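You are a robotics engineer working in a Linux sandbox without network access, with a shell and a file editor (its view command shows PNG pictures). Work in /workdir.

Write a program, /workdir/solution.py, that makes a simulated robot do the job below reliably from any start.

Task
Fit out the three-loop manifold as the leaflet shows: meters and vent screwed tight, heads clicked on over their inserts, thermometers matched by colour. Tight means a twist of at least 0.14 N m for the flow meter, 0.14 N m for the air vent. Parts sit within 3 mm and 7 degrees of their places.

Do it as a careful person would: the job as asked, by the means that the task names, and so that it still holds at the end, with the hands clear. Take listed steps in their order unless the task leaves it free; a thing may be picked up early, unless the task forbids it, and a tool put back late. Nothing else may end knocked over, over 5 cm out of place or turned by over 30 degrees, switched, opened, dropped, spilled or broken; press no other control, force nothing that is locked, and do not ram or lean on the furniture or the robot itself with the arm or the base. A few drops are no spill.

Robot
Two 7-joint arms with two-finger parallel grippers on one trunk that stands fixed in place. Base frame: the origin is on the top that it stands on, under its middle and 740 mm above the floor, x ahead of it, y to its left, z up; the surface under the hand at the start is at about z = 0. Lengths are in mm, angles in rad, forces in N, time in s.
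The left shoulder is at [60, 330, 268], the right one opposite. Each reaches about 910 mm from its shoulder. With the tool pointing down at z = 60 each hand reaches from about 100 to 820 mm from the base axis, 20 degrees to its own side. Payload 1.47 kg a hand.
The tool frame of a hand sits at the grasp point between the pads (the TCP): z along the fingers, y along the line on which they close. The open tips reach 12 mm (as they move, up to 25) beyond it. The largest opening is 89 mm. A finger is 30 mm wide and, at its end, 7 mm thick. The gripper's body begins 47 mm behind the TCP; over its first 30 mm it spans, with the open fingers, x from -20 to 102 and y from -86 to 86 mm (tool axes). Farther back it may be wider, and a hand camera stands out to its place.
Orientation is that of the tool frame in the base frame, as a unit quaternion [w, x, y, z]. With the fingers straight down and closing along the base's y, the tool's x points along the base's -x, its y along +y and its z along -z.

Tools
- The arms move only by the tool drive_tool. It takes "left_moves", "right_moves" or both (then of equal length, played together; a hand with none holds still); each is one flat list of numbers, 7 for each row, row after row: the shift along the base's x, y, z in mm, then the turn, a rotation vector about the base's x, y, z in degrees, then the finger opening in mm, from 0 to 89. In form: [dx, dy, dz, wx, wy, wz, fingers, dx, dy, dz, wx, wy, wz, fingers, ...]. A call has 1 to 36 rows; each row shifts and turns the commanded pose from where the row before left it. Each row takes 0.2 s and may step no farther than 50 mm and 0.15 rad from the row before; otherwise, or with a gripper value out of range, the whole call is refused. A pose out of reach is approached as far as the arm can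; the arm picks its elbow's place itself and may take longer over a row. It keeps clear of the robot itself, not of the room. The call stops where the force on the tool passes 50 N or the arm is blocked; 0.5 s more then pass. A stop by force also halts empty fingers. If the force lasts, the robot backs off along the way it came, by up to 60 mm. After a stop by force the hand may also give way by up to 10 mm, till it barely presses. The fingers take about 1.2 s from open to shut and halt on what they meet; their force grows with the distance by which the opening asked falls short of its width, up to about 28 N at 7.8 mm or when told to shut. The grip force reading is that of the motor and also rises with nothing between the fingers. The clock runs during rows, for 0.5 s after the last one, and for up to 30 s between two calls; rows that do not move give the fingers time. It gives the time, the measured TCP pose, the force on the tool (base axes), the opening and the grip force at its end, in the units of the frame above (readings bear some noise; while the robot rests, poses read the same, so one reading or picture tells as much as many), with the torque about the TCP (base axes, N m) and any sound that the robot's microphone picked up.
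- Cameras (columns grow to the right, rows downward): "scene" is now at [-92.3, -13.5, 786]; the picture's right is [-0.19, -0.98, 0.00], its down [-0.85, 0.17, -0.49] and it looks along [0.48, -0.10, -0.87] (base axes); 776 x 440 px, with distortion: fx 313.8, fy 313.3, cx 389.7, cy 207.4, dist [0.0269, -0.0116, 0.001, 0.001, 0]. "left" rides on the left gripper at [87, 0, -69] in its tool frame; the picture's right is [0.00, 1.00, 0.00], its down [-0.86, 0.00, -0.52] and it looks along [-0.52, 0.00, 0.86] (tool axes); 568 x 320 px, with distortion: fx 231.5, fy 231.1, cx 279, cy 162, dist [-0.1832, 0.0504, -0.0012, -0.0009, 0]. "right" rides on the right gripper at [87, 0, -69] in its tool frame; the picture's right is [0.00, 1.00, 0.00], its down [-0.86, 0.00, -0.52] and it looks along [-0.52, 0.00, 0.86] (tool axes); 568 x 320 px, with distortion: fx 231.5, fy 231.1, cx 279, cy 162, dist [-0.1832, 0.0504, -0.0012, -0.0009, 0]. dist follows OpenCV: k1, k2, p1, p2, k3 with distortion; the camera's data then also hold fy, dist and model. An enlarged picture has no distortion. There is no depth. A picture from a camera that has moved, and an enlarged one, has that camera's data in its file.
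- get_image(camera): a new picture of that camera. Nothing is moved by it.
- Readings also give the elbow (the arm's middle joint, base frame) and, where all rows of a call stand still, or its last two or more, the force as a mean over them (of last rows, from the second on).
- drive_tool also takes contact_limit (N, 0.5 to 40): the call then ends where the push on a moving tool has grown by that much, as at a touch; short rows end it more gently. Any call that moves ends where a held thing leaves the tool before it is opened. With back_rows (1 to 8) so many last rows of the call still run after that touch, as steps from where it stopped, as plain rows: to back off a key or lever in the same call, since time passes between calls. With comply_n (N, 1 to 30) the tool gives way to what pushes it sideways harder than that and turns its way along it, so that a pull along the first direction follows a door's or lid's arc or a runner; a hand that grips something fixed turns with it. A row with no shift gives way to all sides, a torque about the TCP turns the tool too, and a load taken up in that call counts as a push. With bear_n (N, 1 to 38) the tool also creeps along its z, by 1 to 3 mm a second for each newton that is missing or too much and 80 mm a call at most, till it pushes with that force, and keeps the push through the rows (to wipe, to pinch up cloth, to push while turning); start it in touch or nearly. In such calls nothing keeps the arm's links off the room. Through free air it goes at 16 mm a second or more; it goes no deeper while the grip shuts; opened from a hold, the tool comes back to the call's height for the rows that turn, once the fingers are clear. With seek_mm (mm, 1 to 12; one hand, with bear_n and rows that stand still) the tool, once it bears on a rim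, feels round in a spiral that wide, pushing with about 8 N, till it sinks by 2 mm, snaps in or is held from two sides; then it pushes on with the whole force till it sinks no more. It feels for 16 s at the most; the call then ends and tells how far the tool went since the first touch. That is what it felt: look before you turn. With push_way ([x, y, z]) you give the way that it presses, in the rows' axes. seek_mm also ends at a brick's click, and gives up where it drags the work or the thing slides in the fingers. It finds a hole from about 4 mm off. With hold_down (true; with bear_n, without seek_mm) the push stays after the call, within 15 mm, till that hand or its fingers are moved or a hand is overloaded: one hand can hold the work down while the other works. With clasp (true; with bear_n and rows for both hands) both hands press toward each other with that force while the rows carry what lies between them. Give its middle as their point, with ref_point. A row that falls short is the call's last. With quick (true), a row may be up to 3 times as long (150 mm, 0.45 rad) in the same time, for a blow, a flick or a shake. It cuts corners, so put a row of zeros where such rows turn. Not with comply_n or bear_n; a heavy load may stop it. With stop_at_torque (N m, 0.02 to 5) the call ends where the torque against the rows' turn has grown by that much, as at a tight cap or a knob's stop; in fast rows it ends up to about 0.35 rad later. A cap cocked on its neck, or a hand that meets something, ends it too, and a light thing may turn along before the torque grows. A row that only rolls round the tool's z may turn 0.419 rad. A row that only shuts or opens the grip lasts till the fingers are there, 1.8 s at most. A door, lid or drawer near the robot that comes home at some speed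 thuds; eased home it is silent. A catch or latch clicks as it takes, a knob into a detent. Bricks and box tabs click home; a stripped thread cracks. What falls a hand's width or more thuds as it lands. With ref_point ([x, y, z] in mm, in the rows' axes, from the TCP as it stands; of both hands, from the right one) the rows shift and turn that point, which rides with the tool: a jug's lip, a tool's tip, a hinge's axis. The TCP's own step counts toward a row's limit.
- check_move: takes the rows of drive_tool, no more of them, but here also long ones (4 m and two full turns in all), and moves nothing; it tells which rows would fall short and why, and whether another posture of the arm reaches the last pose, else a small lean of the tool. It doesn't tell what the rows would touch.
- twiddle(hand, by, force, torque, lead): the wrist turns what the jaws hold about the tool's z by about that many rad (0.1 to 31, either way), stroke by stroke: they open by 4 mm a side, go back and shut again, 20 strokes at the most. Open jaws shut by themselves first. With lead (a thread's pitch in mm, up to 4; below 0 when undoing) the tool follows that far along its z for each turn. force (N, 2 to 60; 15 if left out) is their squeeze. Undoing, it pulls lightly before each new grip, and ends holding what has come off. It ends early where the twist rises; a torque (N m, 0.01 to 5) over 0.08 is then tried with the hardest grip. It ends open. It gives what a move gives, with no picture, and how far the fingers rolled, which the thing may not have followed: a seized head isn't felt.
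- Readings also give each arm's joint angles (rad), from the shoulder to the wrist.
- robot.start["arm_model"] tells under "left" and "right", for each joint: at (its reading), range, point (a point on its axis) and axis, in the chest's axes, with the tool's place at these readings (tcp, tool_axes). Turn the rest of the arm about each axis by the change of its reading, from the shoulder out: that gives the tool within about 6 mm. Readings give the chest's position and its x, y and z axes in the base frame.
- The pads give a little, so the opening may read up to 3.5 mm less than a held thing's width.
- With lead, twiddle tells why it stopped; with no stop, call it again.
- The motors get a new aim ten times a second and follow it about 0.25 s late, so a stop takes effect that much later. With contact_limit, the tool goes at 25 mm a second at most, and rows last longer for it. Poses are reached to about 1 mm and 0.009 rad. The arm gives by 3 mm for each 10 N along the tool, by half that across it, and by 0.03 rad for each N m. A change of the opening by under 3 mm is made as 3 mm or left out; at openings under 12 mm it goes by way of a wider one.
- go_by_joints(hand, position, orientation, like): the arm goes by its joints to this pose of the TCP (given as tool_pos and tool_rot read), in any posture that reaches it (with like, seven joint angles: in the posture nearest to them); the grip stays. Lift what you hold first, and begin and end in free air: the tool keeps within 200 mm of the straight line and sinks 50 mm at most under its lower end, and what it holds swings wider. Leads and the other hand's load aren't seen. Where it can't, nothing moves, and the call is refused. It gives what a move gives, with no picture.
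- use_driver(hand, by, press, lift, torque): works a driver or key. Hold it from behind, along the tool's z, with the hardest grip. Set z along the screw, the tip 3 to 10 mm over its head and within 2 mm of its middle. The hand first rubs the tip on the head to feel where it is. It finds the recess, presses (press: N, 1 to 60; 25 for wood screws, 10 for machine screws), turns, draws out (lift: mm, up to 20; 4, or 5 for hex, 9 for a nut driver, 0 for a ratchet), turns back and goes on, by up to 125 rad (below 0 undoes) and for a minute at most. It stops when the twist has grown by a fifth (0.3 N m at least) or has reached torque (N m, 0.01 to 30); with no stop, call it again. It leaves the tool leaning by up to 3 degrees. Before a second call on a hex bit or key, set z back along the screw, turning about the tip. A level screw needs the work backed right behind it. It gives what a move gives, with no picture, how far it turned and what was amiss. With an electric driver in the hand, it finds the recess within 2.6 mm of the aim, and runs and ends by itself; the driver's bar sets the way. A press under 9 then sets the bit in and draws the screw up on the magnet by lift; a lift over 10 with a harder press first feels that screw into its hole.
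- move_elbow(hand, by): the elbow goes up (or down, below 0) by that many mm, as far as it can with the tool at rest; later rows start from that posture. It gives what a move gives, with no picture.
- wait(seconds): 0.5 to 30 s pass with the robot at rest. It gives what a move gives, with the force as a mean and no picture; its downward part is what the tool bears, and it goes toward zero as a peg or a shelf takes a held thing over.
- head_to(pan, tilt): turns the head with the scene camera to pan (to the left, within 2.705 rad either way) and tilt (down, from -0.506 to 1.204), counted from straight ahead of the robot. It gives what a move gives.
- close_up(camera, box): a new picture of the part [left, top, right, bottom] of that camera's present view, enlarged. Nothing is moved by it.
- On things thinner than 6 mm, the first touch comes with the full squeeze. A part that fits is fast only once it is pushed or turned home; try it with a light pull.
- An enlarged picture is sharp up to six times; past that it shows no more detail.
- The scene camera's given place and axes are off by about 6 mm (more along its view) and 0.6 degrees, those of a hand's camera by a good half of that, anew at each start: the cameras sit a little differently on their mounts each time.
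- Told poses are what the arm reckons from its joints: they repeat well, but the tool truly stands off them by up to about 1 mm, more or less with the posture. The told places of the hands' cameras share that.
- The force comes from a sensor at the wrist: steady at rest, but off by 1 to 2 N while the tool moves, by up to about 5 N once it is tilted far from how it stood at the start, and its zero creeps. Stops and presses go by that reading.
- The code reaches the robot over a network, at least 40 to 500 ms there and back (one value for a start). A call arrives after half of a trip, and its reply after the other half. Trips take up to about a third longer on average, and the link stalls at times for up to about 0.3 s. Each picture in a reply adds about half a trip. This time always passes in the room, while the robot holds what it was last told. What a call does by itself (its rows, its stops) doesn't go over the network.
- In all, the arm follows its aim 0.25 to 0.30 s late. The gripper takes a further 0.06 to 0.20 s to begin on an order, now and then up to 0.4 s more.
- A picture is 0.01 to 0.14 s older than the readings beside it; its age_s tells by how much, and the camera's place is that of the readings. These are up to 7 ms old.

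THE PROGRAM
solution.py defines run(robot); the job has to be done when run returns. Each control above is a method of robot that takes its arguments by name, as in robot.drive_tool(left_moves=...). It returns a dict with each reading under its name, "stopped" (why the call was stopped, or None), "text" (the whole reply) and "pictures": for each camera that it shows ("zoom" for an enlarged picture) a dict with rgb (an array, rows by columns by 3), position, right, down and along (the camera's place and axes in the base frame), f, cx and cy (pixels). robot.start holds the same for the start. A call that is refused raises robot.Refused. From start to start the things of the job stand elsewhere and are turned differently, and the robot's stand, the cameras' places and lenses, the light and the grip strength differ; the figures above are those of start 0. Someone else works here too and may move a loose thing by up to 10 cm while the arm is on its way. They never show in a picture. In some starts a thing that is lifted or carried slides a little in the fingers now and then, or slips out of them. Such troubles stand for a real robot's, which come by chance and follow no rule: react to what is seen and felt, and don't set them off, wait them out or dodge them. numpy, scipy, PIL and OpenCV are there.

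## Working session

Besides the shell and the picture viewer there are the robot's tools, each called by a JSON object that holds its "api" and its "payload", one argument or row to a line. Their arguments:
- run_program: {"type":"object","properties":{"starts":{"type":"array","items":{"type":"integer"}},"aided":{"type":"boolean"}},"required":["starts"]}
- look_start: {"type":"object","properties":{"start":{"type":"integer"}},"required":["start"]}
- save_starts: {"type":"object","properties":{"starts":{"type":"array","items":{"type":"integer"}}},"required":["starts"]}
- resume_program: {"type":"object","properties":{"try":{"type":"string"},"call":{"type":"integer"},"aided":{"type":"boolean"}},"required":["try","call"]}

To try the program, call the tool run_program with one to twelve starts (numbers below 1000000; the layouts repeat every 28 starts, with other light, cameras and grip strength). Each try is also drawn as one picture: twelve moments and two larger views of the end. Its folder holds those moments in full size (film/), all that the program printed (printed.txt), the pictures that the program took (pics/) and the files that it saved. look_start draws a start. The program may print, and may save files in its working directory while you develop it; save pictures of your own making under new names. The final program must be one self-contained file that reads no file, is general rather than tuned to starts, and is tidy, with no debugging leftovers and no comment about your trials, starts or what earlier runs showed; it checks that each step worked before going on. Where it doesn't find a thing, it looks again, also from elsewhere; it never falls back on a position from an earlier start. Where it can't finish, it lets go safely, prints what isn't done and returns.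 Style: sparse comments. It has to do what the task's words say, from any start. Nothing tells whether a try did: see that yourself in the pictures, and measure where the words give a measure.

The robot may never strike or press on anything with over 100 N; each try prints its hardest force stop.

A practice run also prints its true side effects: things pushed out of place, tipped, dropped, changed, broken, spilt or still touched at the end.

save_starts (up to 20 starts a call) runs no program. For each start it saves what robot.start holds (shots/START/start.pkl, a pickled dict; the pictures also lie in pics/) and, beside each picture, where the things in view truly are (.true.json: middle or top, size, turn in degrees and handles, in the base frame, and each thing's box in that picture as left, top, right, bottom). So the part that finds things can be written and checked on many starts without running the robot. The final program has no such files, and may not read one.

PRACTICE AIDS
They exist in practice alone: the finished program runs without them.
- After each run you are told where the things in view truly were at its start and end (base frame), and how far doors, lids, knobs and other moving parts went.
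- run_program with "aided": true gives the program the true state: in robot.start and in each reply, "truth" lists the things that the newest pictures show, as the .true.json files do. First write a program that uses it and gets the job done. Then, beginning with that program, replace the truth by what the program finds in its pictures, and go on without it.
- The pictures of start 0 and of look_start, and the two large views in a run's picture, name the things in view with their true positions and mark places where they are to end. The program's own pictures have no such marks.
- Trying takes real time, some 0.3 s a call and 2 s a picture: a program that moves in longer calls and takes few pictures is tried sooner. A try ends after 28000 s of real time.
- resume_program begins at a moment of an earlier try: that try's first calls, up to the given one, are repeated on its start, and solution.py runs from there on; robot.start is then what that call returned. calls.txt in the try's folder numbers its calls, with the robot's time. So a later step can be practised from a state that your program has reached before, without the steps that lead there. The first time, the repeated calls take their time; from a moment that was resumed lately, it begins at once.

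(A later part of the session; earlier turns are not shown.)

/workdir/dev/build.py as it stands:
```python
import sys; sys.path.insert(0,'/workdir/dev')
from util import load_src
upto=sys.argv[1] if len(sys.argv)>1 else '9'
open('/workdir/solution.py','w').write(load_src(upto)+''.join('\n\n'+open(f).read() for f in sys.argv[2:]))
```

{"api": "run_program", "payload": {
  "starts": [22,0,5],
  "aided": true
}}

```text
start 22: the program ran to its end; ended at 1419 s after 588 calls; force stops 1, the hardest at 84 N; side effects: none; picture: runs/020_start22/film.png
truly, at the start (base frame, mm): valve insert middle [368.0, 478.0, 27.0], turned -83.0 degrees; valve insert middle [316.0, 395.0, 15.0], turned 151.0 degrees; red thermometer middle [390.0, 547.0, 22.0], turned -83.0 degrees; actuator head middle [401.0, -277.0, 20.0], turned -78.0 degrees; flow meter middle [234.0, -94.0, 14.0], turned 93.0 degrees; actuator head middle [300.0, -270.0, 20.0], turned -18.0 degrees; flow meter middle [254.0, -190.0, 45.0], turned -91.0 degrees; actuator head middle [188.0, -300.0, 20.0], turned -52.0 degrees; flow meter middle [309.0, -116.0, 14.0], turned -27.0 degrees; air vent middle [360.0, -100.0, 16.0], turned 172.0 degrees; manifold leaflet middle [564.0, 134.0, 133.0], turned -81.0 degrees; valve holder middle [364.0, 514.0, 12.0], turned -83.0 degrees; staple carton middle [570.0, 600.0, 35.0], turned -78.0 degrees; meter holder middle [286.0, -190.0, 12.0], turned -91.0 degrees
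truly, at the end (base frame, mm): valve insert middle [244.0, 170.0, 80.0], turned -138.0 degrees; valve insert middle [368.0, 478.0, 27.0], turned -83.0 degrees; valve insert middle [474.0, 401.0, 11.0], turned 60.0 degrees; red thermometer middle [390.0, 547.0, 22.0], turned -83.0 degrees; actuator head middle [401.0, -277.0, 20.0], turned -78.0 degrees; flow meter middle [336.0, 40.0, 115.0], turned -52.0 degrees; actuator head middle [300.0, -270.0, 20.0], turned -18.0 degrees; flow meter middle [336.0, 105.0, 115.0], turned -131.0 degrees; actuator head middle [188.0, -300.0, 20.0], turned -52.0 degrees; flow meter middle [336.0, 170.0, 115.0], turned -151.0 degrees; air vent middle [336.0, -23.0, 114.0], turned -29.0 degrees
valve insert: the fingers shut to 0 mm, not on the part as planned
valve insert: go_by_joints was refused: it found no way there; nothing moved
valve insert: go_by_joints was refused: it found no way there; nothing moved
valve insert: the left arm did not get there: stopped (left hand): the force on the tool passed its limit at 84 N (the readings are from after the stop); the commanded pose is now the measured one
valve insert: go_by_joints was refused: it found no way there; nothing moved
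valve insert: go_by_joints was refused: it found no way there; nothing moved
valve insert: go_by_joints was refused: it found no way there; nothing moved
valve insert: go_by_joints was refused: it found no way there; nothing moved
valve insert: go_by_joints was refused: it found no way there; nothing moved
valve insert: go_by_joints was refused: it found no way there; nothing moved
valve insert: go_by_joints was refused: it found no way there; nothing moved
valve insert: go_by_joints was refused: it found no way there; nothing moved
valve insert: go_by_joints was refused: it found no way there; nothing moved
Stopped: a valve insert could not be fitted
Not done: valve insert, valve insert, actuator head, actuator head, actuator head, red thermometer, blue thermometer
sim 1418 real 1379 cpu 45

start 0: the program ran to its end; ended at 657 s after 343 calls; force stops 0; side effects: none; picture: runs/020_start0/film.png
truly, at the start (base frame, mm): valve insert middle [181.0, 126.0, 15.0], turned 15.0 degrees; valve insert middle [241.0, 62.0, 15.0], turned -57.0 degrees; valve insert middle [320.0, 108.0, 15.0], turned 39.0 degrees; blue thermometer middle [122.0, 124.0, 18.0], turned -131.0 degrees; red thermometer middle [370.0, 260.0, 22.0], turned -77.0 degrees; actuator head middle [407.0, -716.0, 20.0], turned -52.0 degrees; flow meter middle [131.0, -534.0, 14.0], turned 174.0 degrees; actuator head middle [245.0, -581.0, 20.0], turned -147.0 degrees; flow meter middle [250.0, -444.0, 14.0], turned 73.0 degrees; actuator head middle [371.0, -602.0, 20.0], turned 159.0 degrees; air vent middle [401.0, -533.0, 16.0], turned -87.0 degrees; manifold leaflet middle [593.0, -79.0, 133.0], turned -91.0 degrees; valve holder middle [347.0, 224.0, 12.0],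 turned -77.0 degrees; meter holder middle [298.0, -493.0, 12.0], turned -88.0 degrees
truly, at the end (base frame, mm): valve insert middle [181.0, 126.0, 15.0], turned 15.0 degrees; valve insert middle [241.0, 62.0, 15.0], turned -57.0 degrees; valve insert middle [320.0, 108.0, 15.0], turned 39.0 degrees; blue thermometer middle [122.0, 124.0, 18.0], turned -131.0 degrees; red thermometer middle [370.0, 260.0, 22.0], turned -77.0 degrees; actuator head middle [407.0, -716.0, 20.0], turned -52.0 degrees; flow meter middle [336.0, -130.0, 115.0], turned 173.0 degrees; flow meter middle [551.0, -357.0, 14.0], turned 118.0 degrees; flow meter middle [326.0, -492.0, 45.0], turned -88.0 degrees; air vent middle [401.0, -533.0, 16.0], turned -87.0 degrees; meter holder middle [298.0, -493.0, 12.0], turned -88.0 degrees; pipe coil middle [590.0, -600.0, 24.0], turned -90.0 degrees; manifold leaflet middle [597.0, -67.0, 133.0], turned -90.0 degrees
flow meter: go_by_joints was refused: it found no way there; nothing moved
flow meter: go_by_joints was refused: it found no way there; nothing moved
flow meter: go_by_joints was refused: it found no way there; nothing moved
flow meter: go_by_joints was refused: it found no way there; nothing moved
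flow meter: go_by_joints was refused: it found no way there; nothing moved
flow meter: go_by_joints was refused: it found no way there; nothing moved
flow meter: go_by_joints was refused: it found no way there; nothing moved
flow meter: go_by_joints was refused: it found no way there; nothing moved
flow meter: no camera can be aimed at [ 475. -399.   92.]
flow meter: no camera can be aimed at [ 475. -399.   92.]
Stopped: a flow meter could not be fitted
Not done: flow meter, flow meter, air vent, valve insert, valve insert, valve insert, actuator head, actuator head, actuator head, red thermometer, blue thermometer
sim 656 real 682 cpu 30

start 5: the program ran to its end; ended at 230 s after 119 calls; force stops 0; side effects: none; picture: runs/020_start5/film.png
truly, at the start (base frame, mm): valve insert middle [173.0, 73.0, 15.0], turned 113.0 degrees; valve insert middle [265.0, 62.0, 15.0], turned -110.0 degrees; valve insert middle [324.0, 31.0, 15.0], turned 74.0 degrees; blue thermometer middle [102.0, 31.0, 18.0], turned -9.0 degrees; red thermometer middle [238.0, 231.0, 18.0], turned -20.0 degrees; actuator head middle [297.0, -755.0, 20.0], turned 68.0 degrees; flow meter middle [71.0, -507.0, 14.0], turned 173.0 degrees; actuator head middle [213.0, -730.0, 20.0], turned 142.0 degrees; flow meter middle [197.0, -441.0, 14.0], turned -96.0 degrees; actuator head middle [111.0, -652.0, 20.0], turned -3.0 degrees; flow meter middle [270.0, -628.0, 14.0], turned -86.0 degrees; air vent middle [316.0, -689.0, 16.0], turned 38.0 degrees; manifold leaflet middle [498.0, -109.0, 133.0], turned -81.0 degrees; staple carton middle [520.0, 250.0, 35.0], turned -78.0 degrees; meter holder middle [270.0, -491.0, 12.0], turned -97.0 degrees; valve holder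 middle [240.0, 150.0, 12.0], turned -90.0 degrees
truly, at the end (base frame, mm): valve insert middle [173.0, 73.0, 15.0], turned 113.0 degrees; valve insert middle [265.0, 62.0, 15.0], turned -110.0 degrees; valve insert middle [324.0, 31.0, 15.0], turned 74.0 degrees; blue thermometer middle [102.0, 31.0, 18.0], turned -9.0 degrees; red thermometer middle [238.0, 231.0, 18.0], turned -20.0 degrees; flow meter middle [460.0, -426.0, 14.0], turned -92.0 degrees; actuator head middle [111.0, -652.0, 20.0], turned -3.0 degrees; air vent middle [316.0, -689.0, 16.0], turned 38.0 degrees; meter holder middle [270.0, -491.0, 12.0], turned -97.0 degrees; pipe coil middle [540.0, -650.0, 24.0], turned -90.0 degrees; manifold leaflet middle [498.0, -109.0, 133.0], turned -81.0 degrees
flow meter: go_by_joints was refused: it found no way there; nothing moved
flow meter: go_by_joints was refused: it found no way there; nothing moved
flow meter: no camera can be aimed at [ 475. -427.   92.]
flow meter: no camera can be aimed at [ 475. -427.   92.]
flow meter: no camera can be aimed at [ 475. -427.   92.]
flow meter: no camera can be aimed at [ 475. -427.   92.]
flow meter: no camera can be aimed at [ 475. -427.   92.]
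flow meter: no camera can be aimed at [ 475. -427.   92.]
flow meter: no camera can be aimed at [ 475. -427.   92.]
flow meter: no camera can be aimed at [ 475. -427.   92.]
flow meter: no camera can be aimed at [ 475. -427.   92.]
flow meter: no camera can be aimed at [ 475. -427.   92.]
flow meter: no camera can be aimed at [ 475. -427.   92.]
Stopped: a flow meter could not be fitted
Not done: flow meter, flow meter, flow meter, air vent, valve insert, valve insert, valve insert, actuator head, actuator head, actuator head, red thermometer, blue thermometer
sim 230 real 227 cpu 19
```

```bash
cd /workdir; ls runs/020_start22 | head; grep -v "go_by\|check" runs/020_start22/log.txt | cut -c1-250 | sed -n 1,135p
```

```text
calls.txt
dump
film
film.png
log.txt
pics
printed.txt
solution.py
  70.6 #48 MANIFOLD 8 [282.0, 104.0, 0.0] [290.4, 105.1, 0.0] 0.1 {'left': [1.35, -1.93, 9.91, -0.25, -0.05, 0.06], 'right': [2.87, -0.66, -3.49, 0.05, 0.0, -0.2]}
  70.6 #48 HOLDER [60.0, 85.0, 12.0] 0.75 [364.5, 512.4, 12.0] -83 err [0.5, -1.6, 0.0] Ttilt 0
  70.6 #48 HOLDER [60.0, 85.0, 12.0] 0.23 [255.7, -224.5, 12.0] 89 T?
  70.6 #48 HOLDER [25.0, 115.0, 12.0] 0.23 [297.9, 312.0, 12.0] -90 T?
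  70.6 #48 HOLDER [25.0, 115.0, 12.0] 0.71 [286.9, -190.6, 12.0] -91 err [0.9, -0.6, 0.0] Ttilt 0
  70.6 #48 FIND 5 None 1.9s find_48_0
  70.6 #48        red thermometer [390.0, 546.0, 22.0] tilt 0 sc 0.87 n1 rest1 err [0.4, -1.5, -0.0] Ttilt 0
  70.6 #48        blue thermometer [192.0, 608.0, 18.0] tilt 0 sc 0.85 n2 rest1 err [1.1, -1.8, -0.5] Ttilt 0
  70.6 #48        actuator head [567.0, 332.0, 53.0] tilt 74 sc 0.33 n2 rest0 err [166.0, 609.3, 32.6] Ttilt 90
  70.6 #48        valve insert [369.0, 477.0, 27.0] tilt 0 sc 0.69 n3 rest1 err [0.9, -1.5, 0.0] Ttilt 0
  70.6 #48        valve insert [154.0, 486.0, 15.0] tilt 0 sc 0.60 n2 rest1 err [1.1, -1.3, 0.0] Ttilt 0
  70.6 #48        valve insert [317.0, 394.0, 15.0] tilt 0 sc 0.60 n3 rest1 err [1.0, -1.0, 0.1] Ttilt 0
  70.6 #48 FIND 5 None 1.8s find_48_1
  70.6 #48        flow meter [235.0, -94.0, 14.0] tilt 90 sc 0.78 n2 rest1 err [0.7, 0.2, 0.0] Ttilt 90
  70.6 #48        flow meter [310.0, -117.0, 14.0] tilt 90 sc 0.72 n1 rest1 err [0.8, -0.6, 0.0] Ttilt 90
  70.6 #48        flow meter [255.0, -190.0, 45.0] tilt 1 sc 0.60 n3 rest1 err [0.8, -0.3, 0.0] Ttilt 0
  70.6 #48        actuator head [189.0, -300.0, 20.0] tilt 90 sc 0.69 n4 rest1 err [0.6, -0.1, 0.2] Ttilt 90
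  70.6 #48        actuator head [300.0, -270.0, 20.0] tilt 89 sc 0.69 n2 rest1 err [0.4, -0.4, 0.1] Ttilt 90
  70.6 #48        actuator head [402.0, -278.0, 20.0] tilt 89 sc 0.60 n2 rest1 err [0.6, -1.2, 0.1] Ttilt 90
  70.6 #48        air vent [361.0, -100.0, 16.0] tilt 90 sc 0.48 n1 rest1 err [1.2, 0.5, -0.0] Ttilt 90
  70.6 #48 FETCH flow meter 0
  80.5 #52 HOLDER [25.0, 115.0, 12.0] 0.53 [286.9, -190.5, 12.0] -91 err [0.9, -0.5, 0.0] Ttilt 0
  80.5 #52 FIND 2 [310.0, -117.0, 14.0] 0.7s find_52_2
  80.5 #52        flow meter [235.0, -94.0, 14.0] tilt 90 sc 0.68 n2 rest1 err [0.5, 0.3, -0.1] Ttilt 90
  80.5 #52        flow meter [310.0, -116.0, 14.0] tilt 90 sc 0.73 n2 rest1 err [0.6, 0.2, -0.0] Ttilt 90
  80.5 #52        flow meter [255.0, -190.0, 45.0] tilt 0 sc 0.56 n2 rest1 err [0.7, 0.3, 0.0] Ttilt 0
  80.5 #52        air vent [360.0, -100.0, 16.0] tilt 89 sc 0.62 n2 rest1 err [0.4, 0.2, -0.1] Ttilt 90
  80.5 #52 TAKE flow meter [310.0, -116.0, 14.0] tilt 90 sc 0.73 n2 rest1 err [0.6, 0.2, -0.0] Ttilt 90 arm left cost 3.5 w 14 firm True open 28.0 at [298.7, -137.4, 34.2] tilt 28 set [346.4, 152.7, 144.3] tilt 62
  96.9 #59     drive l [0.0, 0.0, 0.0, 0.0, 0.0, 0.0]  -> [298.5, -137.4, 114.2] gap 28.1 F [0.3, -0.1, -0.1] 
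  96.9 #60 LAST flow meter [309.0, -116.0, 14.0] tilt 90 sc 0.65 n0 rest1 err [0.0, 0.1, 0.0] Ttilt 90 shift [-0.6, -0.1, 0.0] last_60_3
  97.9 #61     drive l [-0.1, 0.2, 0.1, 0.1, 0.0, -0.0]  -> [298.5, -137.4, 114.2] gap 28.1 F [0.2, -0.1, -0.3] 
 104.0 #62     drive l [-0.1, 0.2, -80.0, 0.0, 0.0, 0.0] {'contact_limit': 4} -> [298.6, -136.9, 33.2] gap 28.1 F [0.3, -0.3, -0.1] 
 105.4 #63     drive l [0.0, 0.0, 0.0, 0.0, 0.0, 0.0]  -> [298.6, -137.1, 33.3] gap 14.8 F [0.4, -0.2, -0.3] 
 109.4 #64     drive l [-0.1, 0.1, 80.9, 0.0, 0.0, 0.0] {'contact_limit': 15} -> [297.9, -136.7, 114.5] gap 14.8 F [0.3, -0.3, -1.0] 
 109.4 #64 SET_IN [336.3, 170.2, 94.5]
 109.4 #65 HOLD flow meter sup [0.69, 0.68, 0.68, 0.47, 0.68, 0.47, 0.47] n 124 dfoot [-0.2, -0.2, 0.7] dang 0.2 before err [-0.2, 0.7, 0.1] Ttilt 90 after err [-0.3, 0.5, 0.7] Ttilt 90 tilt 90.1 hold_65_4
 117.1 #69     drive l [-0.7, 0.8, -39.0, 0.1, 0.1, 0.0] {'contact_limit': 5} -> [345.5, 153.8, 175.3] gap 14.8 F [0.4, -0.2, -0.9] 
 117.1 #70 HOLD flow meter sup [0.65, 0.54, 0.66, 0.52, 0.25, 0.2, 0.18] n 113 dfoot [-0.2, 0.2, 0.4] dang 0.2 before err [0.2, -0.9, 0.5] Ttilt 0 after err [0.0, -0.8, 0.9] Ttilt 0 tilt 0.1 hold_70_5
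 118.5 #71     drive l [0.3, 0.1, -4.4, -0.0, 0.1, 0.0]  -> [345.7, 153.7, 170.7] gap 14.8 F [0.0, -0.5, -0.9] 
 122.5 #72     drive l [0.1, 0.2, -31.3, 0.0, 0.0, 0.0] {'contact_limit': 3} -> [345.5, 153.7, 146.6] gap 14.8 F [0.3, -0.6, -1.2] ['stopped in row 17 (left hand): the force on the tool changed by as much as was asked; the commanded pose now l']
 124.0 #73     drive l [0.0, 0.0, -9.0, 0.0, 0.0, 0.0] {'contact_limit': 7, 'comply_n': 1.5} -> [345.2, 153.3, 143.7] gap 14.8 F [0.1, -0.5, -0.2] ['stopped in row 5 (left hand): the force on the tool changed by as much as was asked; the commanded po
 124.0 #73 RELEASE foot [-0.5, -0.5, -5.2]
 125.3 #74     drive l [0.0, 0.0, 0.0, 0.0, 0.0, 0.0]  -> [345.1, 153.3, 143.6] gap 23.6 F [0.3, -0.6, -0.4] 
 128.7 #75     drive l [-0.1, -0.1, 70.7, 0.0, 0.0, 0.0] {'contact_limit': 15} -> [344.8, 153.2, 214.0] gap 23.6 F [-0.1, -0.3, -0.5] 
 128.7 #75 FASTEN flow meter
 132.2 #78 FEEL 
 133.2 #79     drive l [0.8, -0.5, 0.9, 0.0, 0.0, 0.0] {'contact_limit': 4} -> [336.9, 169.5, 192.8] gap 23.6 F [0.2, -0.3, -0.1] 
 134.7 #80     drive l [0.0, 0.0, 0.0, 0.0, 0.0, 0.0]  -> [336.9, 169.6, 192.7] gap 0.0 F [0.2, -0.3, 0.0] 
 138.1 #81     drive l [-0.6, 0.6, -28.0, 0.0, 0.0, 0.0] {'contact_limit': 2.5} -> [336.8, 169.7, 175.0] gap 0.0 F [-0.1, 0.1, 0.4] ['stopped in row 14 (left hand): the force on the tool changed by as much as was asked; the commanded pose now l']
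 138.1 #81   = feel 4.3
 138.9 #82     drive l [0.0, 0.0, 7.0, 0.0, 0.0, 0.0]  -> [336.8, 170.0, 182.1] gap 0.0 F [0.2, -0.2, -0.1] 
 140.6 #83     drive l [0.0, 0.0, 0.0, 0.0, 0.0, 0.0]  -> [336.8, 170.0, 182.0] gap 40.7 F [0.2, -0.3, -0.1] 
 145.0 #84     drive l [-0.5, 0.2, -56.0, 0.0, 0.0, 0.0] {'contact_limit': 4} -> [337.0, 169.9, 126.6] gap 40.7 F [0.4, -0.2, 0.0] 
 209.4 #85     twidd l  {'by': 25, 'force': 15, 'torque': 0.28, 'lead': 1.5} -> [335.7, 170.1, 122.4] gap 41.4 F [0.0, -0.4, -0.1] ['fingers rolled: 17.628', 'strokes: 7']
 234.5 #86     twidd l  {'by': 25, 'force': 15, 'torque': 0.28, 'lead': 1.5} -> [335.9, 170.4, 122.0] gap 41.4 F [0.1, -0.1, -0.3] ['fingers rolled: 2.007', 'strokes: 3', 'stopped: the twist at the wrist rose to the torque asked for']
 234.5 #86 FEEL 
 237.9 #87     drive l [0.4, -0.2, 70.7, 0.0, 0.0, 0.0] {'contact_limit': 4} -> [336.1, 170.4, 193.2] gap 41.4 F [0.1, -0.1, 0.0] 
 239.4 #88     drive l [0.0, 0.0, 0.0, 0.0, 0.0, 0.0]  -> [336.1, 170.4, 193.0] gap 0.0 F [0.2, -0.1, -0.3] 
 243.4 #89     drive l [0.2, -0.2, -28.3, 0.0, 0.0, 0.0] {'contact_limit': 2.5} -> [336.3, 170.1, 170.4] gap 0.0 F [0.1, -0.2, 0.4] ['stopped in row 17 (left hand): the force on the tool changed by as much as was asked; the commanded pose now l']
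 243.4 #89   = feel -0.3
 244.8 #90     drive l [0.0, 0.0, 21.4, 0.0, 0.0, 0.0] {'contact_limit': 15} -> [336.3, 170.5, 191.6] gap 0.0 F [0.1, -0.1, 0.0] 
 244.8 #90 FETCH flow meter 0
 255.6 #96 HOLDER [25.0, 115.0, 12.0] 0.78 [286.8, -190.3, 12.0] -91 err [0.8, -0.3, 0.0] Ttilt 0
 255.6 #96 FIND 2 [255.0, -190.0, 45.0] 0.7s find_96_6
 255.6 #96        flow meter [255.0, -190.0, 45.0] tilt 0 sc 0.62 n2 rest1 err [0.7, 0.3, 0.0] Ttilt 0
 255.6 #96        flow meter [234.0, -94.0, 14.0] tilt 90 sc 0.75 n1 rest1 err [0.2, 0.1, -0.0] Ttilt 90
 255.6 #96        actuator head [301.0, -270.0, 20.0] tilt 89 sc 0.46 n2 rest1 err [1.0, 0.4, 0.1] Ttilt 90
 255.6 #96 TAKE flow meter [255.0, -190.0, 45.0] tilt 0 sc 0.62 n2 rest1 err [0.7, 0.3, 0.0] Ttilt 0 arm left cost 1.0 w 28 firm True open 37.0 at [254.7, -189.7, 52.3] tilt 0 set [336.4, 105.2, 127.2] tilt 0
 273.0 #103     drive l [0.0, 0.0, 0.0, 0.0, 0.0, 0.0]  -> [254.7, -189.5, 109.4] gap 36.9 F [0.2, -0.2, -0.1] 
 273.0 #104 LAST flow meter [254.0, -189.0, 45.0] tilt 1 sc 0.55 n0 rest1 err [0.2, 0.5, 0.1] Ttilt 0 shift [-0.5, 0.2, 0.1] last_104_7
 274.1 #105     drive l [-0.3, -0.2, 0.4, -0.1, 0.0, 0.1]  -> [254.7, -189.3, 110.5] gap 36.9 F [0.1, -0.2, -0.1] 
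 278.7 #106     drive l [-0.3, -0.4, -58.2, 0.0, 0.0, 0.0] {'contact_limit': 4} -> [254.5, -189.4, 52.3] gap 36.9 F [0.1, -0.3, 0.0] 
 280.2 #107     drive l [0.0, 0.0, 0.0, 0.0, 0.0, 0.0]  -> [254.5, -189.5, 52.5] gap 27.7 F [0.1, -0.4, 0.1] 
 283.1 #108     drive l [-0.2, -0.0, 57.2, 0.0, 0.0, 0.0] {'contact_limit': 15} -> [254.8, -189.9, 109.2] gap 27.7 F [0.4, -0.1, -0.6] 
 283.1 #108 SET_IN [336.4, 105.2, 94.5]
 283.1 #109 HOLD flow meter sup [0.48, 0.41, 0.48, 0.48, 0.31, 0.38, 0.34] n 124 dfoot [0.2, -0.5, 0.7] dang 1.5 before err [-0.2, -0.1, -0.3] Ttilt 0 after err [-0.1, 0.2, 0.4] Ttilt 0 tilt 1.2 hold_109_8
 288.1 #112     drive l [0.2, -0.7, -38.6, 1.5, -0.8, 0.0] {'contact_limit': 5} -> [336.7, 105.0, 158.7] gap 27.7 F [0.0, -0.2, -0.3] 
 288.1 #113 HOLD flow meter sup [0.58, 0.48, 0.58, 0.58, 0.44, 0.43, 0.38] n 126 dfoot [0.2, 0.0, 0.1] dang 0.6 before err [-0.1, 0.1, 0.9] Ttilt 1 after err [0.3, 0.4, 0.9] Ttilt 1 tilt 0.7 hold_113_9
 289.5 #114     drive l [-0.9, -0.2, -4.5, 0.6, -0.4, 0.0]  -> [335.7, 104.1, 155.1] gap 27.7 F [0.2, -0.1, -0.5] 
 293.3 #115     drive l [0.1, 0.7, -32.4, 0.0, 0.0, 0.0] {'contact_limit': 3} -> [335.8, 104.3, 129.9] gap 27.7 F [-0.3, -0.2, -0.2] ['stopped in row 16 (left hand): the force on the tool changed by as much as was asked; the commanded pose now l']
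 294.6 #116     drive l [0.0, 0.0, -9.0, 0.0, 0.0, 0.0] {'contact_limit': 7, 'comply_n': 1.5} -> [335.7, 104.1, 129.8] gap 27.7 F [-0.3, -0.4, 0.3] ['stopped in row 4 (left hand): the force on the tool changed by as much as was asked; the commanded p
 294.6 #116 RELEASE foot [0.0, -0.5, -2.4]
 295.6 #117     drive l [0.0, 0.0, 0.0, 0.0, 0.0, 0.0]  -> [335.7, 104.1, 129.8] gap 36.5 F [-0.1, -0.1, 0.1] 
 298.9 #118     drive l [-0.0, 0.0, 67.1, 0.0, 0.0, 0.0] {'contact_limit': 15} -> [335.5, 104.3, 196.6] gap 36.5 F [0.1, -0.4, -0.6] 
 298.9 #118 FASTEN flow meter
 299.9 #120 FEEL 
 300.9 #121     drive l [0.1, -0.5, 0.9, 0.0, 0.0, 0.0] {'contact_limit': 4} -> [336.4, 104.5, 192.7] gap 36.5 F [0.3, -0.2, -0.4] 
 302.3 #122     drive l [0.0, 0.0, 0.0, 0.0, 0.0, 0.0]  -> [336.4, 104.7, 192.7] gap 0.0 F [0.4, -0.3, -0.1] 
 305.6 #123     drive l [0.0, 0.5, -28.0, 0.0, 0.0, 0.0] {'contact_limit': 2.5} -> [336.5, 104.8, 174.9] gap 0.0 F [-0.1, 0.2, 0.5] ['stopped in row 14 (left hand): the force on the tool changed by as much as was asked; the commanded pose now l']
 305.6 #123   = feel 4.2
 306.5 #124     drive l [0.0, 0.0, 7.0, 0.0, 0.0, 0.0]  -> [336.2, 105.1, 181.5] gap 0.0 F [0.1, -0.3, -0.4] 
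 308.1 #125     drive l [0.0, 0.0, 0.0, 0.0, 0.0, 0.0]  -> [336.6, 104.8, 181.6] gap 41.0 F [-0.1, 0.0, -0.1] 
 312.6 #126     drive l [-0.2, 0.4, -55.7, 0.0, 0.0, 0.0] {'contact_limit': 4} -> [336.6, 104.5, 126.9] gap 41.0 F [0.4, -0.5, 0.0] 
 375.3 #127     twidd l  {'by': 25, 'force': 15, 'torque': 0.28, 'lead': 1.5} -> [335.8, 104.8, 121.7] gap 41.0 F [0.5, 0.0, -0.2] ['fingers rolled: 17.104', 'strokes: 6']
 399.4 #128     twidd l  {'by': 25, 'force': 15, 'torque': 0.28, 'lead': 1.5} -> [335.7, 105.0, 121.4] gap 41.4 F [0.2, -0.1, -0.4] ['fingers rolled: 1.484', 'strokes: 3', 'stopped: the twist at the wrist rose to the torque asked for']
 399.4 #128 FEEL 
 402.9 #129     drive l [0.7, 0.2, 71.3, 0.0, 0.0, 0.0] {'contact_limit': 4} -> [335.5, 105.2, 192.5] gap 41.4 F [0.2, 0.0, -0.5] 
 404.4 #130     drive l [0.0, 0.0, 0.0, 0.0, 0.0, 0.0]  -> [335.8, 104.9, 192.9] gap 0.0 F [0.4, -0.2, -0.5] 
 408.4 #131     drive l [0.6, 0.3, -28.2, 0.0, 0.0, 0.0] {'contact_limit': 2.5} -> [335.8, 105.1, 170.6] gap 0.0 F [-0.1, -0.3, 0.1] ['stopped in row 17 (left hand): the force on the tool changed by as much as was asked; the commanded pose now l']
 408.4 #131   = feel -0.1
 409.9 #132     drive l [0.1, -0.1, 21.2, 0.0, 0.0, 0.0] {'contact_limit': 15} -> [335.9, 105.0, 191.8] gap 0.0 F [0.2, -0.4, -0.5] 
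 409.9 #132 FETCH flow meter 0
 421.8 #139 FIND 2 [234.0, -94.0, 14.0] 0.5s find_139_10
 421.8 #139        flow meter [235.0, -94.0, 14.0] tilt 90 sc 0.71 n2 rest1 err [0.6, 0.4, -0.0] Ttilt 90
 421.8 #139        air vent [361.0, -100.0, 16.0] tilt 90 sc 0.71 n2 rest1 err [1.3, 0.2, 0.0] Ttilt 90
 421.8 #139 TAKE flow meter [235.0, -94.0, 14.0] tilt 90 sc 0.71 n2 rest1 err [0.6, 0.4, -0.0] Ttilt 90 arm left cost 1.4 w 62 firm False open 76.0 at [235.4, -105.6, 31.3] tilt 0 set [110.4, -106.0, 31.4] tilt 0
 437.5 #146     drive l [0.0, 0.0, 0.0, 0.0, 0.0, 0.0]  -> [235.2, -105.7, 105.1] gap 76.4 F [0.5, -0.2, -0.5] 
 437.5 #147 LAST flow meter [234.0, -94.0, 14.0] tilt 90 sc 0.64 n0 rest1 err [-0.1, 0.4, 0.0] Ttilt 90 shift [-0.6, 0.0, 0.1] last_147_11
 438.5 #148     drive l [-0.3, 0.1, 0.3, -0.1, -0.3, -0.1]  -> [235.1, -105.7, 105.1] gap 76.4 F [0.4, -0.1, -0.3] 
 444.2 #149     drive l [-0.2, 0.1, -73.8, 0.0, 0.0, 0.0] {'contact_limit': 4} -> [234.5, -105.5, 30.8] gap 76.4 F [0.1, -0.4, -0.2] 
 446.2 #150     drive l [0.0, 0.0, 0.0, 0.0, 0.0, 0.0]  -> [234.5, -105.4, 30.7] gap 61.9 F [0.2, -0.1, -0.1] 
 449.8 #151     drive l [-0.4, -0.0, 74.3, 0.0, 0.0, 0.0] {'contact_limit': 15} -> [233.9, -105.7, 105.5] gap 61.9 F [0.3, 0.1, -1.3] 
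 449.8 #151 PUT_DOWN 
 455.7 #154     drive l [0.5, 0.1, -71.5, -0.0, -0.1, 0.1] {'contact_limit': 5} -> [110.4, -106.2, 53.4] gap 61.9 F [0.3, -0.5, -1.1] 
 459.1 #155     drive l [-0.0, 0.2, -27.0, 0.0, 0.0, 0.0] {'contact_limit': 3} -> [111.5, -106.2, 30.7] gap 61.9 F [0.7, -0.2, -0.3] ['stopped in row 14 (left hand): the force on the tool changed by as much as was asked; the commanded pose now l']
 459.1 #155 RELEASE None
 460.4 #156     drive l [0.0, 0.0, 0.0, 0.0, 0.0, 0.0]  -> [111.5, -106.2, 30.7] gap 70.7 F [0.2, 0.1, -0.3] 
 464.8 #157     drive l [0.0, 0.0, 94.2, 0.0, 0.0, 0.0] {'contact_limit': 15} -> [111.1, -105.7, 124.9] gap 70.7 F [0.5, -0.3, -0.4] 
 464.8 #157 FETCH flow meter 1
 480.1 #166 FIND 2 [101.0, -100.0, 14.0] 0.2s find_166_12
 480.1 #166        flow meter [102.0, -100.0, 14.0] tilt 90 sc 0.70 n2 rest1 err [0.6, -0.1, -0.0] Ttilt 90
 480.1 #166 TAKE flow meter [102.0, -100.0, 14.0] tilt 90 sc 0.70 n2 rest1 err [0.6, -0.1, -0.0] Ttilt 90 arm right cost 2.4 w 28 firm True open 42.0 at [100.4, -102.2, 34.9] tilt 37 set [354.6, 29.8, 117.6] tilt 53
 488.6 #170     drive r [0.0, 0.0, 0.0, 0.0, 0.0, 0.0]  -> [100.4, -103.0, 114.4] gap 41.4 F [-0.1, 0.5, 0.5] 
 488.6 #171 LAST flow meter [102.0, -100.0, 14.0] tilt 90 sc 0.62 n0 rest1 err [0.7, 0.5, -0.0] Ttilt 90 shift [0.1, 0.6, 0.0] last_171_13
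 489.7 #172     drive r [-0.1, 0.9, -0.3, 0.1, -0.2, -0.1]  -> [100.5, -102.0, 114.4] gap 41.4 F [0.1, 0.3, 0.4] 
 495.7 #173     drive r [-0.2, -0.1, -79.5, 0.0, 0.0, 0.0] {'contact_limit': 4} -> [100.7, -101.8, 35.6] gap 41.4 F [-0.1, 0.3, 0.4] 
 497.2 #174     drive r [0.0, 0.0, 0.0, 0.0, 0.0, 0.0]  -> [100.5, -101.6, 35.7] gap 27.7 F [0.0, 0.7, 0.4] 
 501.0 #175     drive r [-0.4, 0.2, 78.8, 0.0, 0.0, 0.0] {'contact_limit': 15} -> [99.9, -102.3, 114.4] gap 27.7 F [0.0, 0.3, 0.1] 
 501.0 #175 SET_IN [336.6, 40.2, 94.5]
 501.0 #176 HOLD flow meter sup [0.55, 0.55, 0.56, 0.45, 0.24, 0.26, 0.39] n 135 dfoot [0.5, 0.6, -0.5] dang 1.4 before err [-0.0, 0.3, 0.7] Ttilt 90 after err [0.4, 0.9, 1.0] Ttilt 90 tilt 88.3 hold_176_14
 507.9 #179     drive r [0.3, 0.3, -38.1, -0.8, -1.3, -0.0] {'contact_limit': 5} -> [354.9, 29.3, 149.0] gap 27.7 F [0.1, 0.6, -0.1] 
 507.9 #180 HOLD flow meter sup [0.49, 0.3, 0.44, 0.35, 0.46, 0.49, 0.28] n 135 dfoot [0.2, 0.1, 0.3] dang 0.4 before err [0.3, 0.1, 0.9] Ttilt 2 after err [0.8, 0.1, 1.2] Ttilt 2 tilt 0.1 hold_180_15
 509.3 #181     drive r [-0.2, 0.2, -3.7, -0.1, -0.1, 0.0]  -> [354.8, 29.3, 146.1] gap 27.7 F [0.0, 0.4, -0.1] 
 513.0 #182     drive r [-0.1, 0.2, -32.3, 0.0, 0.0, 0.0] {'contact_limit': 3} -> [354.6, 29.7, 120.8] gap 27.7 F [0.1, -0.8, -0.4] ['stopped in row 16 (right hand): the force on the tool changed by as much as was asked; the commanded pose now ']
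 514.6 #183     drive r [0.0, 0.0, -9.0, 0.0, 0.0, 0.0] {'contact_limit': 7, 'comply_n': 1.5} -> [355.0, 29.7, 118.7] gap 27.7 F [0.2, 0.3, 1.1] ['stopped in row 5 (right hand): the force on the tool changed by as much as was asked; the commanded pos
```

```bash
cd /workdir && grep -n "FETCH valve insert 0" runs/020_start22/log.txt; awk '/FETCH valve insert 0/{c++} c>=1' runs/020_start22/log.txt | cut -c1-270 | sed -n 1,125p | grep -v "drive . \[0.0, 0.0, 0.0"
```

```text
280: 801.5 #241 FETCH valve insert 0
330: 882.8 #283 FETCH valve insert 0
 801.5 #241 FETCH valve insert 0
 803.9 #242     go_by l   -> [369.4, 365.1, 258.7] gap 0.0 F [0.2, 0.2, -0.4] 
 806.2 #243     go_by l   -> [184.6, 491.6, 212.7] gap 0.0 F [0.0, 0.0, -0.3] 
 810.2 #246     go_by l   -> [169.1, 516.0, 201.8] gap 88.9 F [0.3, 0.5, -0.2] 
 810.2 #247 FIND 2 [154.0, 486.0, 15.0] 0.2s find_247_20
 810.2 #247        valve insert [153.0, 486.0, 15.0] tilt 0 sc 0.64 n2 rest1 err [0.3, -1.3, -0.0] Ttilt 0
 810.2 #247 TAKE valve insert [153.0, 486.0, 15.0] tilt 0 sc 0.64 n2 rest1 err [0.3, -1.3, -0.0] Ttilt 0 arm left cost 1.1 w 23.2 firm True open 37.2 at [153.3, 489.1, 35.1] tilt 28 set [247.7, 169.1, 110.2] tilt 28
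 813.2 #248     go_by l   -> [153.4, 489.3, 114.1] gap 88.9 F [0.2, 0.4, -0.5] 
 815.0 #251 LAST valve insert [153.0, 485.0, 15.0] tilt 0 sc 0.61 n0 rest1 err [0.3, -1.6, -0.0] Ttilt 0 shift [0.1, -0.3, -0.0] last_251_21
 816.1 #252     drive l [0.0, 0.0, 0.3, 0.1, -0.1, 0.2]  -> [153.2, 489.1, 115.1] gap 36.9 F [-0.1, 0.5, -0.3] 
 822.1 #253     drive l [0.1, 0.0, -80.0, 0.0, 0.0, 0.0] {'contact_limit': 4} -> [153.4, 488.9, 33.7] gap 36.9 F [0.4, 0.5, -0.1] 
 827.5 #255     drive l [0.1, -0.0, 80.4, 0.0, 0.0, 0.0] {'contact_limit': 15} -> [153.3, 489.0, 113.9] gap 22.4 F [0.0, 0.4, -0.6] 
 827.5 #255 SET_IN [244.3, 170.0, 77.5]
 827.5 #256 HOLD valve insert sup [0.53, 0.53, 0.55, 0.55, 0.23, 0.35, 0.34] n 84 dfoot [0.1, -0.3, 0.5] dang 0.5 before err [0.3, -1.1, 0.2] Ttilt 0 after err [0.4, -1.3, 0.7] Ttilt 0 tilt 0.4 hold_256_22
 830.7 #257     go_by l   -> [247.5, 169.0, 180.4] gap 22.4 F [-0.2, 0.5, -1.0] 
 833.2 #259     drive l [-0.1, 0.3, -43.7, 0.0, -0.5, -0.0] {'contact_limit': 5} -> [247.7, 169.5, 136.9] gap 22.4 F [0.1, 0.3, -1.0] 
 833.2 #260 HOLD valve insert sup [0.46, 0.46, 0.45, 0.48, 0.36, 0.34, 0.33] n 82 dfoot [-0.1, -0.1, -0.1] dang 0.2 before err [-1.4, 0.3, 0.7] Ttilt 0 after err [-1.4, 0.2, 0.5] Ttilt 0 tilt 0.4 hold_260_23
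 834.6 #261     drive l [-0.4, -0.1, -4.0, -0.2, -0.3, -0.0]  -> [247.4, 169.6, 133.0] gap 22.4 F [-0.2, 0.3, -1.1] 
 838.2 #262     drive l [-0.1, -0.2, -28.6, 0.0, 0.0, 0.0] {'contact_limit': 3} -> [247.2, 169.8, 109.4] gap 22.4 F [-0.7, 0.0, -0.2] ['stopped in row 15 (left hand): the force on the tool changed by as much as was asked; the commanded pose now l']
 839.4 #263     drive l [0.0, 0.0, -9.0, 0.0, 0.0, 0.0] {'contact_limit': 7, 'comply_n': 1.5} -> [246.4, 169.5, 108.6] gap 22.4 F [-0.2, 0.6, -0.1] ['stopped in row 4 (left hand): the force on the tool changed by as much as was asked; the commanded pose now li']
 839.4 #263 RELEASE foot [-0.8, 0.2, -2.3]
 844.2 #265     drive l [-0.1, -0.3, 71.8, 0.0, 0.0, 0.0] {'contact_limit': 15} -> [246.8, 169.6, 180.8] gap 31.2 F [0.0, 0.4, -0.3] 
 844.2 #265 FASTEN valve insert
 845.9 #266     go_by l   -> [244.5, 170.1, 175.3] gap 31.2 F [0.1, 0.4, 0.1] 
 845.9 #267 FEEL 
 848.1 #268     drive l [-0.2, -0.1, -35.1, 0.0, 0.0, 0.0] {'contact_limit': 4} -> [243.5, 170.3, 140.0] gap 31.2 F [-0.1, 0.5, -0.3] 
 852.4 #270     drive l [0.8, -0.3, -29.9, 0.0, 0.0, 0.0] {'contact_limit': 2.5} -> [244.4, 170.1, 125.5] gap 8.4 F [-0.4, 0.7, 0.5] ['stopped in row 12 (left hand): the force on the tool changed by as much as was asked; the commanded pose now l']
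 852.4 #270   = feel 9.3
 853.2 #271     drive l [0.0, 0.0, 7.0, 0.0, 0.0, 0.0]  -> [244.1, 170.2, 132.4] gap 8.4 F [0.1, 0.4, -0.6] 
 856.7 #273     drive l [0.2, -0.2, -18.0, 0.0, 0.0, 0.0] {'contact_limit': 4} -> [244.3, 170.3, 114.0] gap 36.5 F [-0.4, 0.3, -0.5] 
 861.1 #275     drive l [0.0, 0.0, -18.0, 0.0, 0.0, 0.0] {'contact_limit': 20, 'comply_n': 1.5} -> [244.8, 169.1, 107.9] gap 22.8 F [0.3, 0.2, -0.2] ['stopped in row 12 (left hand): the force on the tool changed by as much as was asked; the commanded pose now l']
 862.4 #276 FEEL 
 864.4 #277     drive l [-0.5, 0.9, 32.3, 0.0, 0.0, 0.0] {'contact_limit': 4} -> [244.1, 170.0, 140.7] gap 35.7 F [-0.1, 0.2, -0.5] 
 869.6 #279     drive l [0.2, -0.1, -30.4, 0.0, 0.0, 0.0] {'contact_limit': 2.5} -> [244.5, 170.3, 119.6] gap 7.2 F [-0.1, 0.6, 0.4] ['stopped in row 17 (left hand): the force on the tool changed by as much as was asked; the commanded pose now l']
 869.6 #279   = feel 3.4
 874.0 #280     drive l [0.0, 0.0, -26.0, 0.0, 0.0, 0.0] {'contact_limit': 36, 'comply_n': 1.5} -> [243.6, 171.0, 116.0] gap 7.2 F [-0.9, 0.7, 1.3] ['stopped in row 18 (left hand): the force on the tool changed by as much as was asked; the commanded pose now l']
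 874.0 #280 FEEL 
 875.6 #281     drive l [0.7, -1.0, 24.2, 0.0, 0.0, 0.0] {'contact_limit': 4} -> [244.1, 170.3, 139.9] gap 7.2 F [-0.1, 0.5, -0.6] 
 879.8 #282     drive l [0.2, -0.3, -29.7, 0.0, 0.0, 0.0] {'contact_limit': 2.5} -> [244.0, 170.3, 116.0] gap 7.2 F [-0.2, 0.5, -0.4] ['stopped in row 18 (left hand): the force on the tool changed by as much as was asked; the commanded pose now l']
 879.8 #282   = feel -0.2
 882.8 #283     drive l [-0.0, -0.1, 59.3, 0.0, 0.0, 0.0] {'contact_limit': 15} -> [243.9, 170.1, 175.6] gap 7.2 F [-0.1, 0.5, -0.5] 
 882.8 #283 FETCH valve insert 0
 885.7 #284     go_by l   -> [316.6, 355.1, 211.3] gap 7.2 F [0.1, 0.4, -0.6] 
 889.1 #287     go_by l   -> [301.5, 424.9, 201.9] gap 88.9 F [-0.2, 0.4, -0.4] 
 889.1 #288 HOLDER [60.0, 85.0, 12.0] 0.29 [363.8, 512.8, 12.0] -83 err [-0.2, -1.2, 0.0] Ttilt 0
 889.1 #288 FIND 2 [317.0, 394.0, 15.0] 0.3s find_288_24
 889.1 #288        valve insert [316.0, 394.0, 15.0] tilt 0 sc 0.64 n2 rest1 err [0.4, -0.8, 0.0] Ttilt 0
 889.1 #288        valve insert [369.0, 477.0, 27.0] tilt 0 sc 0.61 n2 rest1 err [0.6, -0.9, 0.0] Ttilt 0
 889.1 #288 TAKE valve insert [316.0, 394.0, 15.0] tilt 0 sc 0.64 n2 rest1 err [0.4, -0.8, 0.0] Ttilt 0 arm right cost 0.6 w 23.2 firm True open 37.2 at [314.6, 390.5, 34.4] tilt 15 set [244.4, 100.9, 109.4] tilt 15
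 892.8 #289     go_by l   -> [39.3, 730.5, 358.2] gap 88.9 F [0.2, 0.6, -0.3] 
 896.0 #290     go_by r   -> [417.7, -402.2, 369.9] gap 88.9 F [-0.2, 0.6, 0.6] 
 899.1 #291     go_by r   -> [169.9, -18.7, 377.6] gap 88.9 F [-0.4, 0.6, 1.0] 
 901.6 #292     go_by r   -> [314.3, 390.1, 112.0] gap 88.9 F [-0.1, 0.3, 0.6] 
 903.4 #295 LAST valve insert [316.0, 395.0, 15.0] tilt 0 sc 0.67 n0 rest1 err [0.5, 0.2, 0.0] Ttilt 0 shift [0.1, 1.0, -0.0] last_295_25
 904.4 #296     drive r [-0.8, 0.5, 0.1, 0.1, -0.1, 0.1]  -> [314.0, 391.3, 112.8] gap 36.9 F [-0.3, 0.5, 0.9] 
 910.5 #297     drive r [0.4, -0.7, -78.4, 0.0, 0.0, 0.0] {'contact_limit': 4} -> [313.9, 391.0, 34.6] gap 36.9 F [-0.4, 0.7, 1.1] 
 913.5 #299 !! take the fingers shut to 0 mm, not on the part as planned
 913.5 #299 !! fetch the fingers shut to 0 mm, not on the part as planned
 913.5 #299 RECOVER 
 917.2 #300     drive r [0.1, -0.0, 77.4, 0.0, 0.0, 0.0] {'contact_limit': 15} -> [314.4, 390.6, 112.0] gap 36.9 F [-0.4, 0.7, 0.9] 
 917.2 #300 FETCH valve insert 1
 920.1 #301     go_by r   -> [170.7, -19.5, 377.7] gap 36.9 F [-0.3, 0.5, 0.9] 
 923.1 #302     go_by r   -> [418.2, -402.2, 370.4] gap 36.9 F [-0.5, 0.6, 0.9] 
 926.2 #303     go_by r   -> [40.8, -729.5, 357.4] gap 36.9 F [-0.2, 0.6, 1.1] 
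 929.3 #304     go_by l   -> [301.9, 429.7, 210.5] gap 88.9 F [-0.1, 0.6, -0.4] 
 931.0 #306     go_by l   -> [328.8, 362.2, 201.9] gap 88.9 F [0.1, 0.5, -0.2] 
 931.0 #307 HOLDER [60.0, 85.0, 12.0] 0.31 [364.2, 508.1, 12.0] -83 err [0.2, -5.9, 0.0] Ttilt 0
 931.0 #307 FIND 2 [316.0, 394.0, 15.0] 0.4s find_307_26
 931.0 #307        valve insert [368.0, 477.0, 27.0] tilt 0 sc 0.67 n2 rest1 err [0.3, -1.0, 0.0] Ttilt 0
 931.0 #307        valve insert [408.0, 374.0, 12.0] tilt 90 sc 0.47 n2 rest1 err [0.4, -0.1, -0.4] Ttilt 90
 933.0 #308     go_by l   -> [382.2, 402.4, 207.0] gap 88.9 F [0.2, 0.5, -0.4] 
 934.6 #310     go_by l   -> [423.0, 343.0, 198.5] gap 88.9 F [0.1, 0.6, -0.3] 
 934.6 #311 FIND 2 [408.0, 374.0, 12.0] 0.2s find_311_27
 934.6 #311        valve insert [408.0, 373.0, 12.0] tilt 90 sc 0.57 n2 rest1 err [0.2, -0.6, -0.4] Ttilt 90
 934.6 #311 TAKE valve insert [408.0, 373.0, 12.0] tilt 90 sc 0.57 n2 rest1 err [0.2, -0.6, -0.4] Ttilt 90 arm left cost 1.9 w 23.2 firm True open 37.2 at [408.1, 373.5, 33.1] tilt 14 set [474.9, 400.0, 33.1] tilt 14
 940.6 #312     go_by l   -> [408.4, 373.0, 273.2] gap 88.9 F [0.1, 0.2, -0.4] 
 942.1 #313     go_by l   -> [408.7, 373.0, 113.3] gap 88.9 F [0.4, 0.5, -0.4] 
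 943.8 #316 LAST valve insert [409.0, 373.0, 12.0] tilt 90 sc 0.44 n0 rest1 err [0.7, -0.5, -0.5] Ttilt 90 shift [0.6, 0.0, -0.0] last_316_28
 944.9 #317     drive l [-0.3, 0.4, -0.3, 0.1, 0.2, 0.1]  -> [408.2, 374.4, 113.2] gap 37.6 F [0.4, 0.6, -0.3] 
 951.0 #318     drive l [-0.1, -0.8, -80.1, 0.0, 0.0, 0.0] {'contact_limit': 4} -> [407.9, 373.9, 32.1] gap 37.6 F [0.5, 0.4, -0.4] 
 956.3 #320     drive l [-0.1, -0.5, 81.2, 0.0, 0.0, 0.0] {'contact_limit': 15} -> [407.5, 373.5, 113.4] gap 22.4 F [0.1, 0.4, -1.1] 
 956.3 #320 PUT_DOWN 
 958.3 #321     go_by l   -> [474.8, 399.9, 125.0] gap 22.4 F [0.0, 0.4, -0.9] 
 962.6 #323     drive l [0.1, 0.1, -69.9, -0.2, -0.2, -0.2] {'contact_limit': 5} -> [475.6, 399.9, 55.5] gap 22.4 F [0.4, 0.8, -0.8] 
 966.0 #324     drive l [-0.7, 0.1, -27.4, 0.0, 0.0, 0.0] {'contact_limit': 3} -> [475.7, 400.8, 32.0] gap 22.4 F [0.2, 0.8, -0.6] ['stopped in row 14 (left hand): the force on the tool changed by as much as was asked; the commanded pose now l']
 966.0 #324 RELEASE None
 971.6 #326     drive l [0.1, 0.2, 93.0, 0.0, 0.0, 0.0] {'contact_limit': 15} -> [474.7, 400.0, 125.0] gap 31.5 F [0.5, 0.5, -0.5] 
 971.6 #326 FETCH valve insert 2
 972.8 #327     go_by l   -> [475.0, 400.5, 195.8] gap 31.5 F [0.3, 0.4, -0.8] 
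 974.6 #328     go_by l   -> [467.9, 363.1, 207.8] gap 31.5 F [0.4, 0.3, -0.8] 
 977.9 #331     go_by l   -> [468.9, 363.4, 368.5] gap 88.9 F [0.1, 0.3, -0.9] 
 979.1 #332     go_by l   -> [465.0, 432.4, 198.8] gap 88.9 F [0.2, 0.5, -0.4] 
 979.1 #333 HOLDER [60.0, 85.0, 12.0] 0.19 [363.6, 512.5, 12.0] -83 err [-0.4, -1.5, 0.0] Ttilt 0
 979.1 #333 FIND 2 [476.0, 401.0, 11.0] 0.6s find_333_29
 979.1 #333        valve insert [475.0, 399.0, 12.0] tilt 90 sc 0.50 n2 rest1 err [-0.7, -0.7, 0.6] Ttilt 90
 979.1 #333 TAKE valve insert [475.0, 399.0, 12.0] tilt 90 sc 0.50 n2 rest1 err [-0.7, -0.7, 0.6] Ttilt 90 arm left cost 2.6 w 23.2 firm True open 37.2 at [463.4, 406.4, 34.1] tilt 45 set [244.4, 82.5, 103.8] tilt 45
 982.2 #334     go_by l   -> [465.6, 432.3, 269.3] gap 88.9 F [0.2, 0.6, -1.0] 
 984.1 #335     go_by l   -> [546.6, 571.7, 181.0] gap 88.9 F [-0.4, 1.2, -0.8] 
 986.0 #336     go_by l   -> [463.5, 406.5, 113.3] gap 88.9 F [0.4, 0.4, -0.4] 
 987.8 #339 LAST valve insert [476.0, 400.0, 12.0] tilt 90 sc 0.62 n0 rest1 err [0.2, 0.1, 0.6] Ttilt 90 shift [0.9, 0.7, -0.0] last_339_30
 988.9 #340     drive l [0.4, 0.7, 0.5, 0.1, 0.0, 0.2]  -> [463.4, 407.3, 113.0] gap 36.9 F [0.2, 0.3, -0.4] 
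 994.9 #341     drive l [0.4, -0.3, -78.9, 0.0, 0.0, 0.0] {'contact_limit': 4} -> [463.7, 407.1, 35.3] gap 36.9 F [0.3, 0.5, -0.5] 
1000.1 #343     drive l [0.0, 0.1, 77.9, 0.0, 0.0, 0.0] {'contact_limit': 15} -> [463.3, 406.9, 113.1] gap 22.4 F [0.3, 0.8, -1.1] 
1000.1 #343 SET_IN [244.4, 105.0, 77.5]
1000.1 #344 HOLD valve insert sup [0.6, 0.56, 0.56, 0.59, 0.44, 0.56, 0.59] n 73 dfoot [0.5, -0.3, -0.6] dang 0.4 before err [0.3, -0.1, 0.3] Ttilt 90 after err [0.8, -0.4, -0.4] Ttilt 90 tilt 90.5 hold_344_31
1000.1 #344   REFUSED go_by_joints go_by_joints was refused: it found no way there; nothing moved
```

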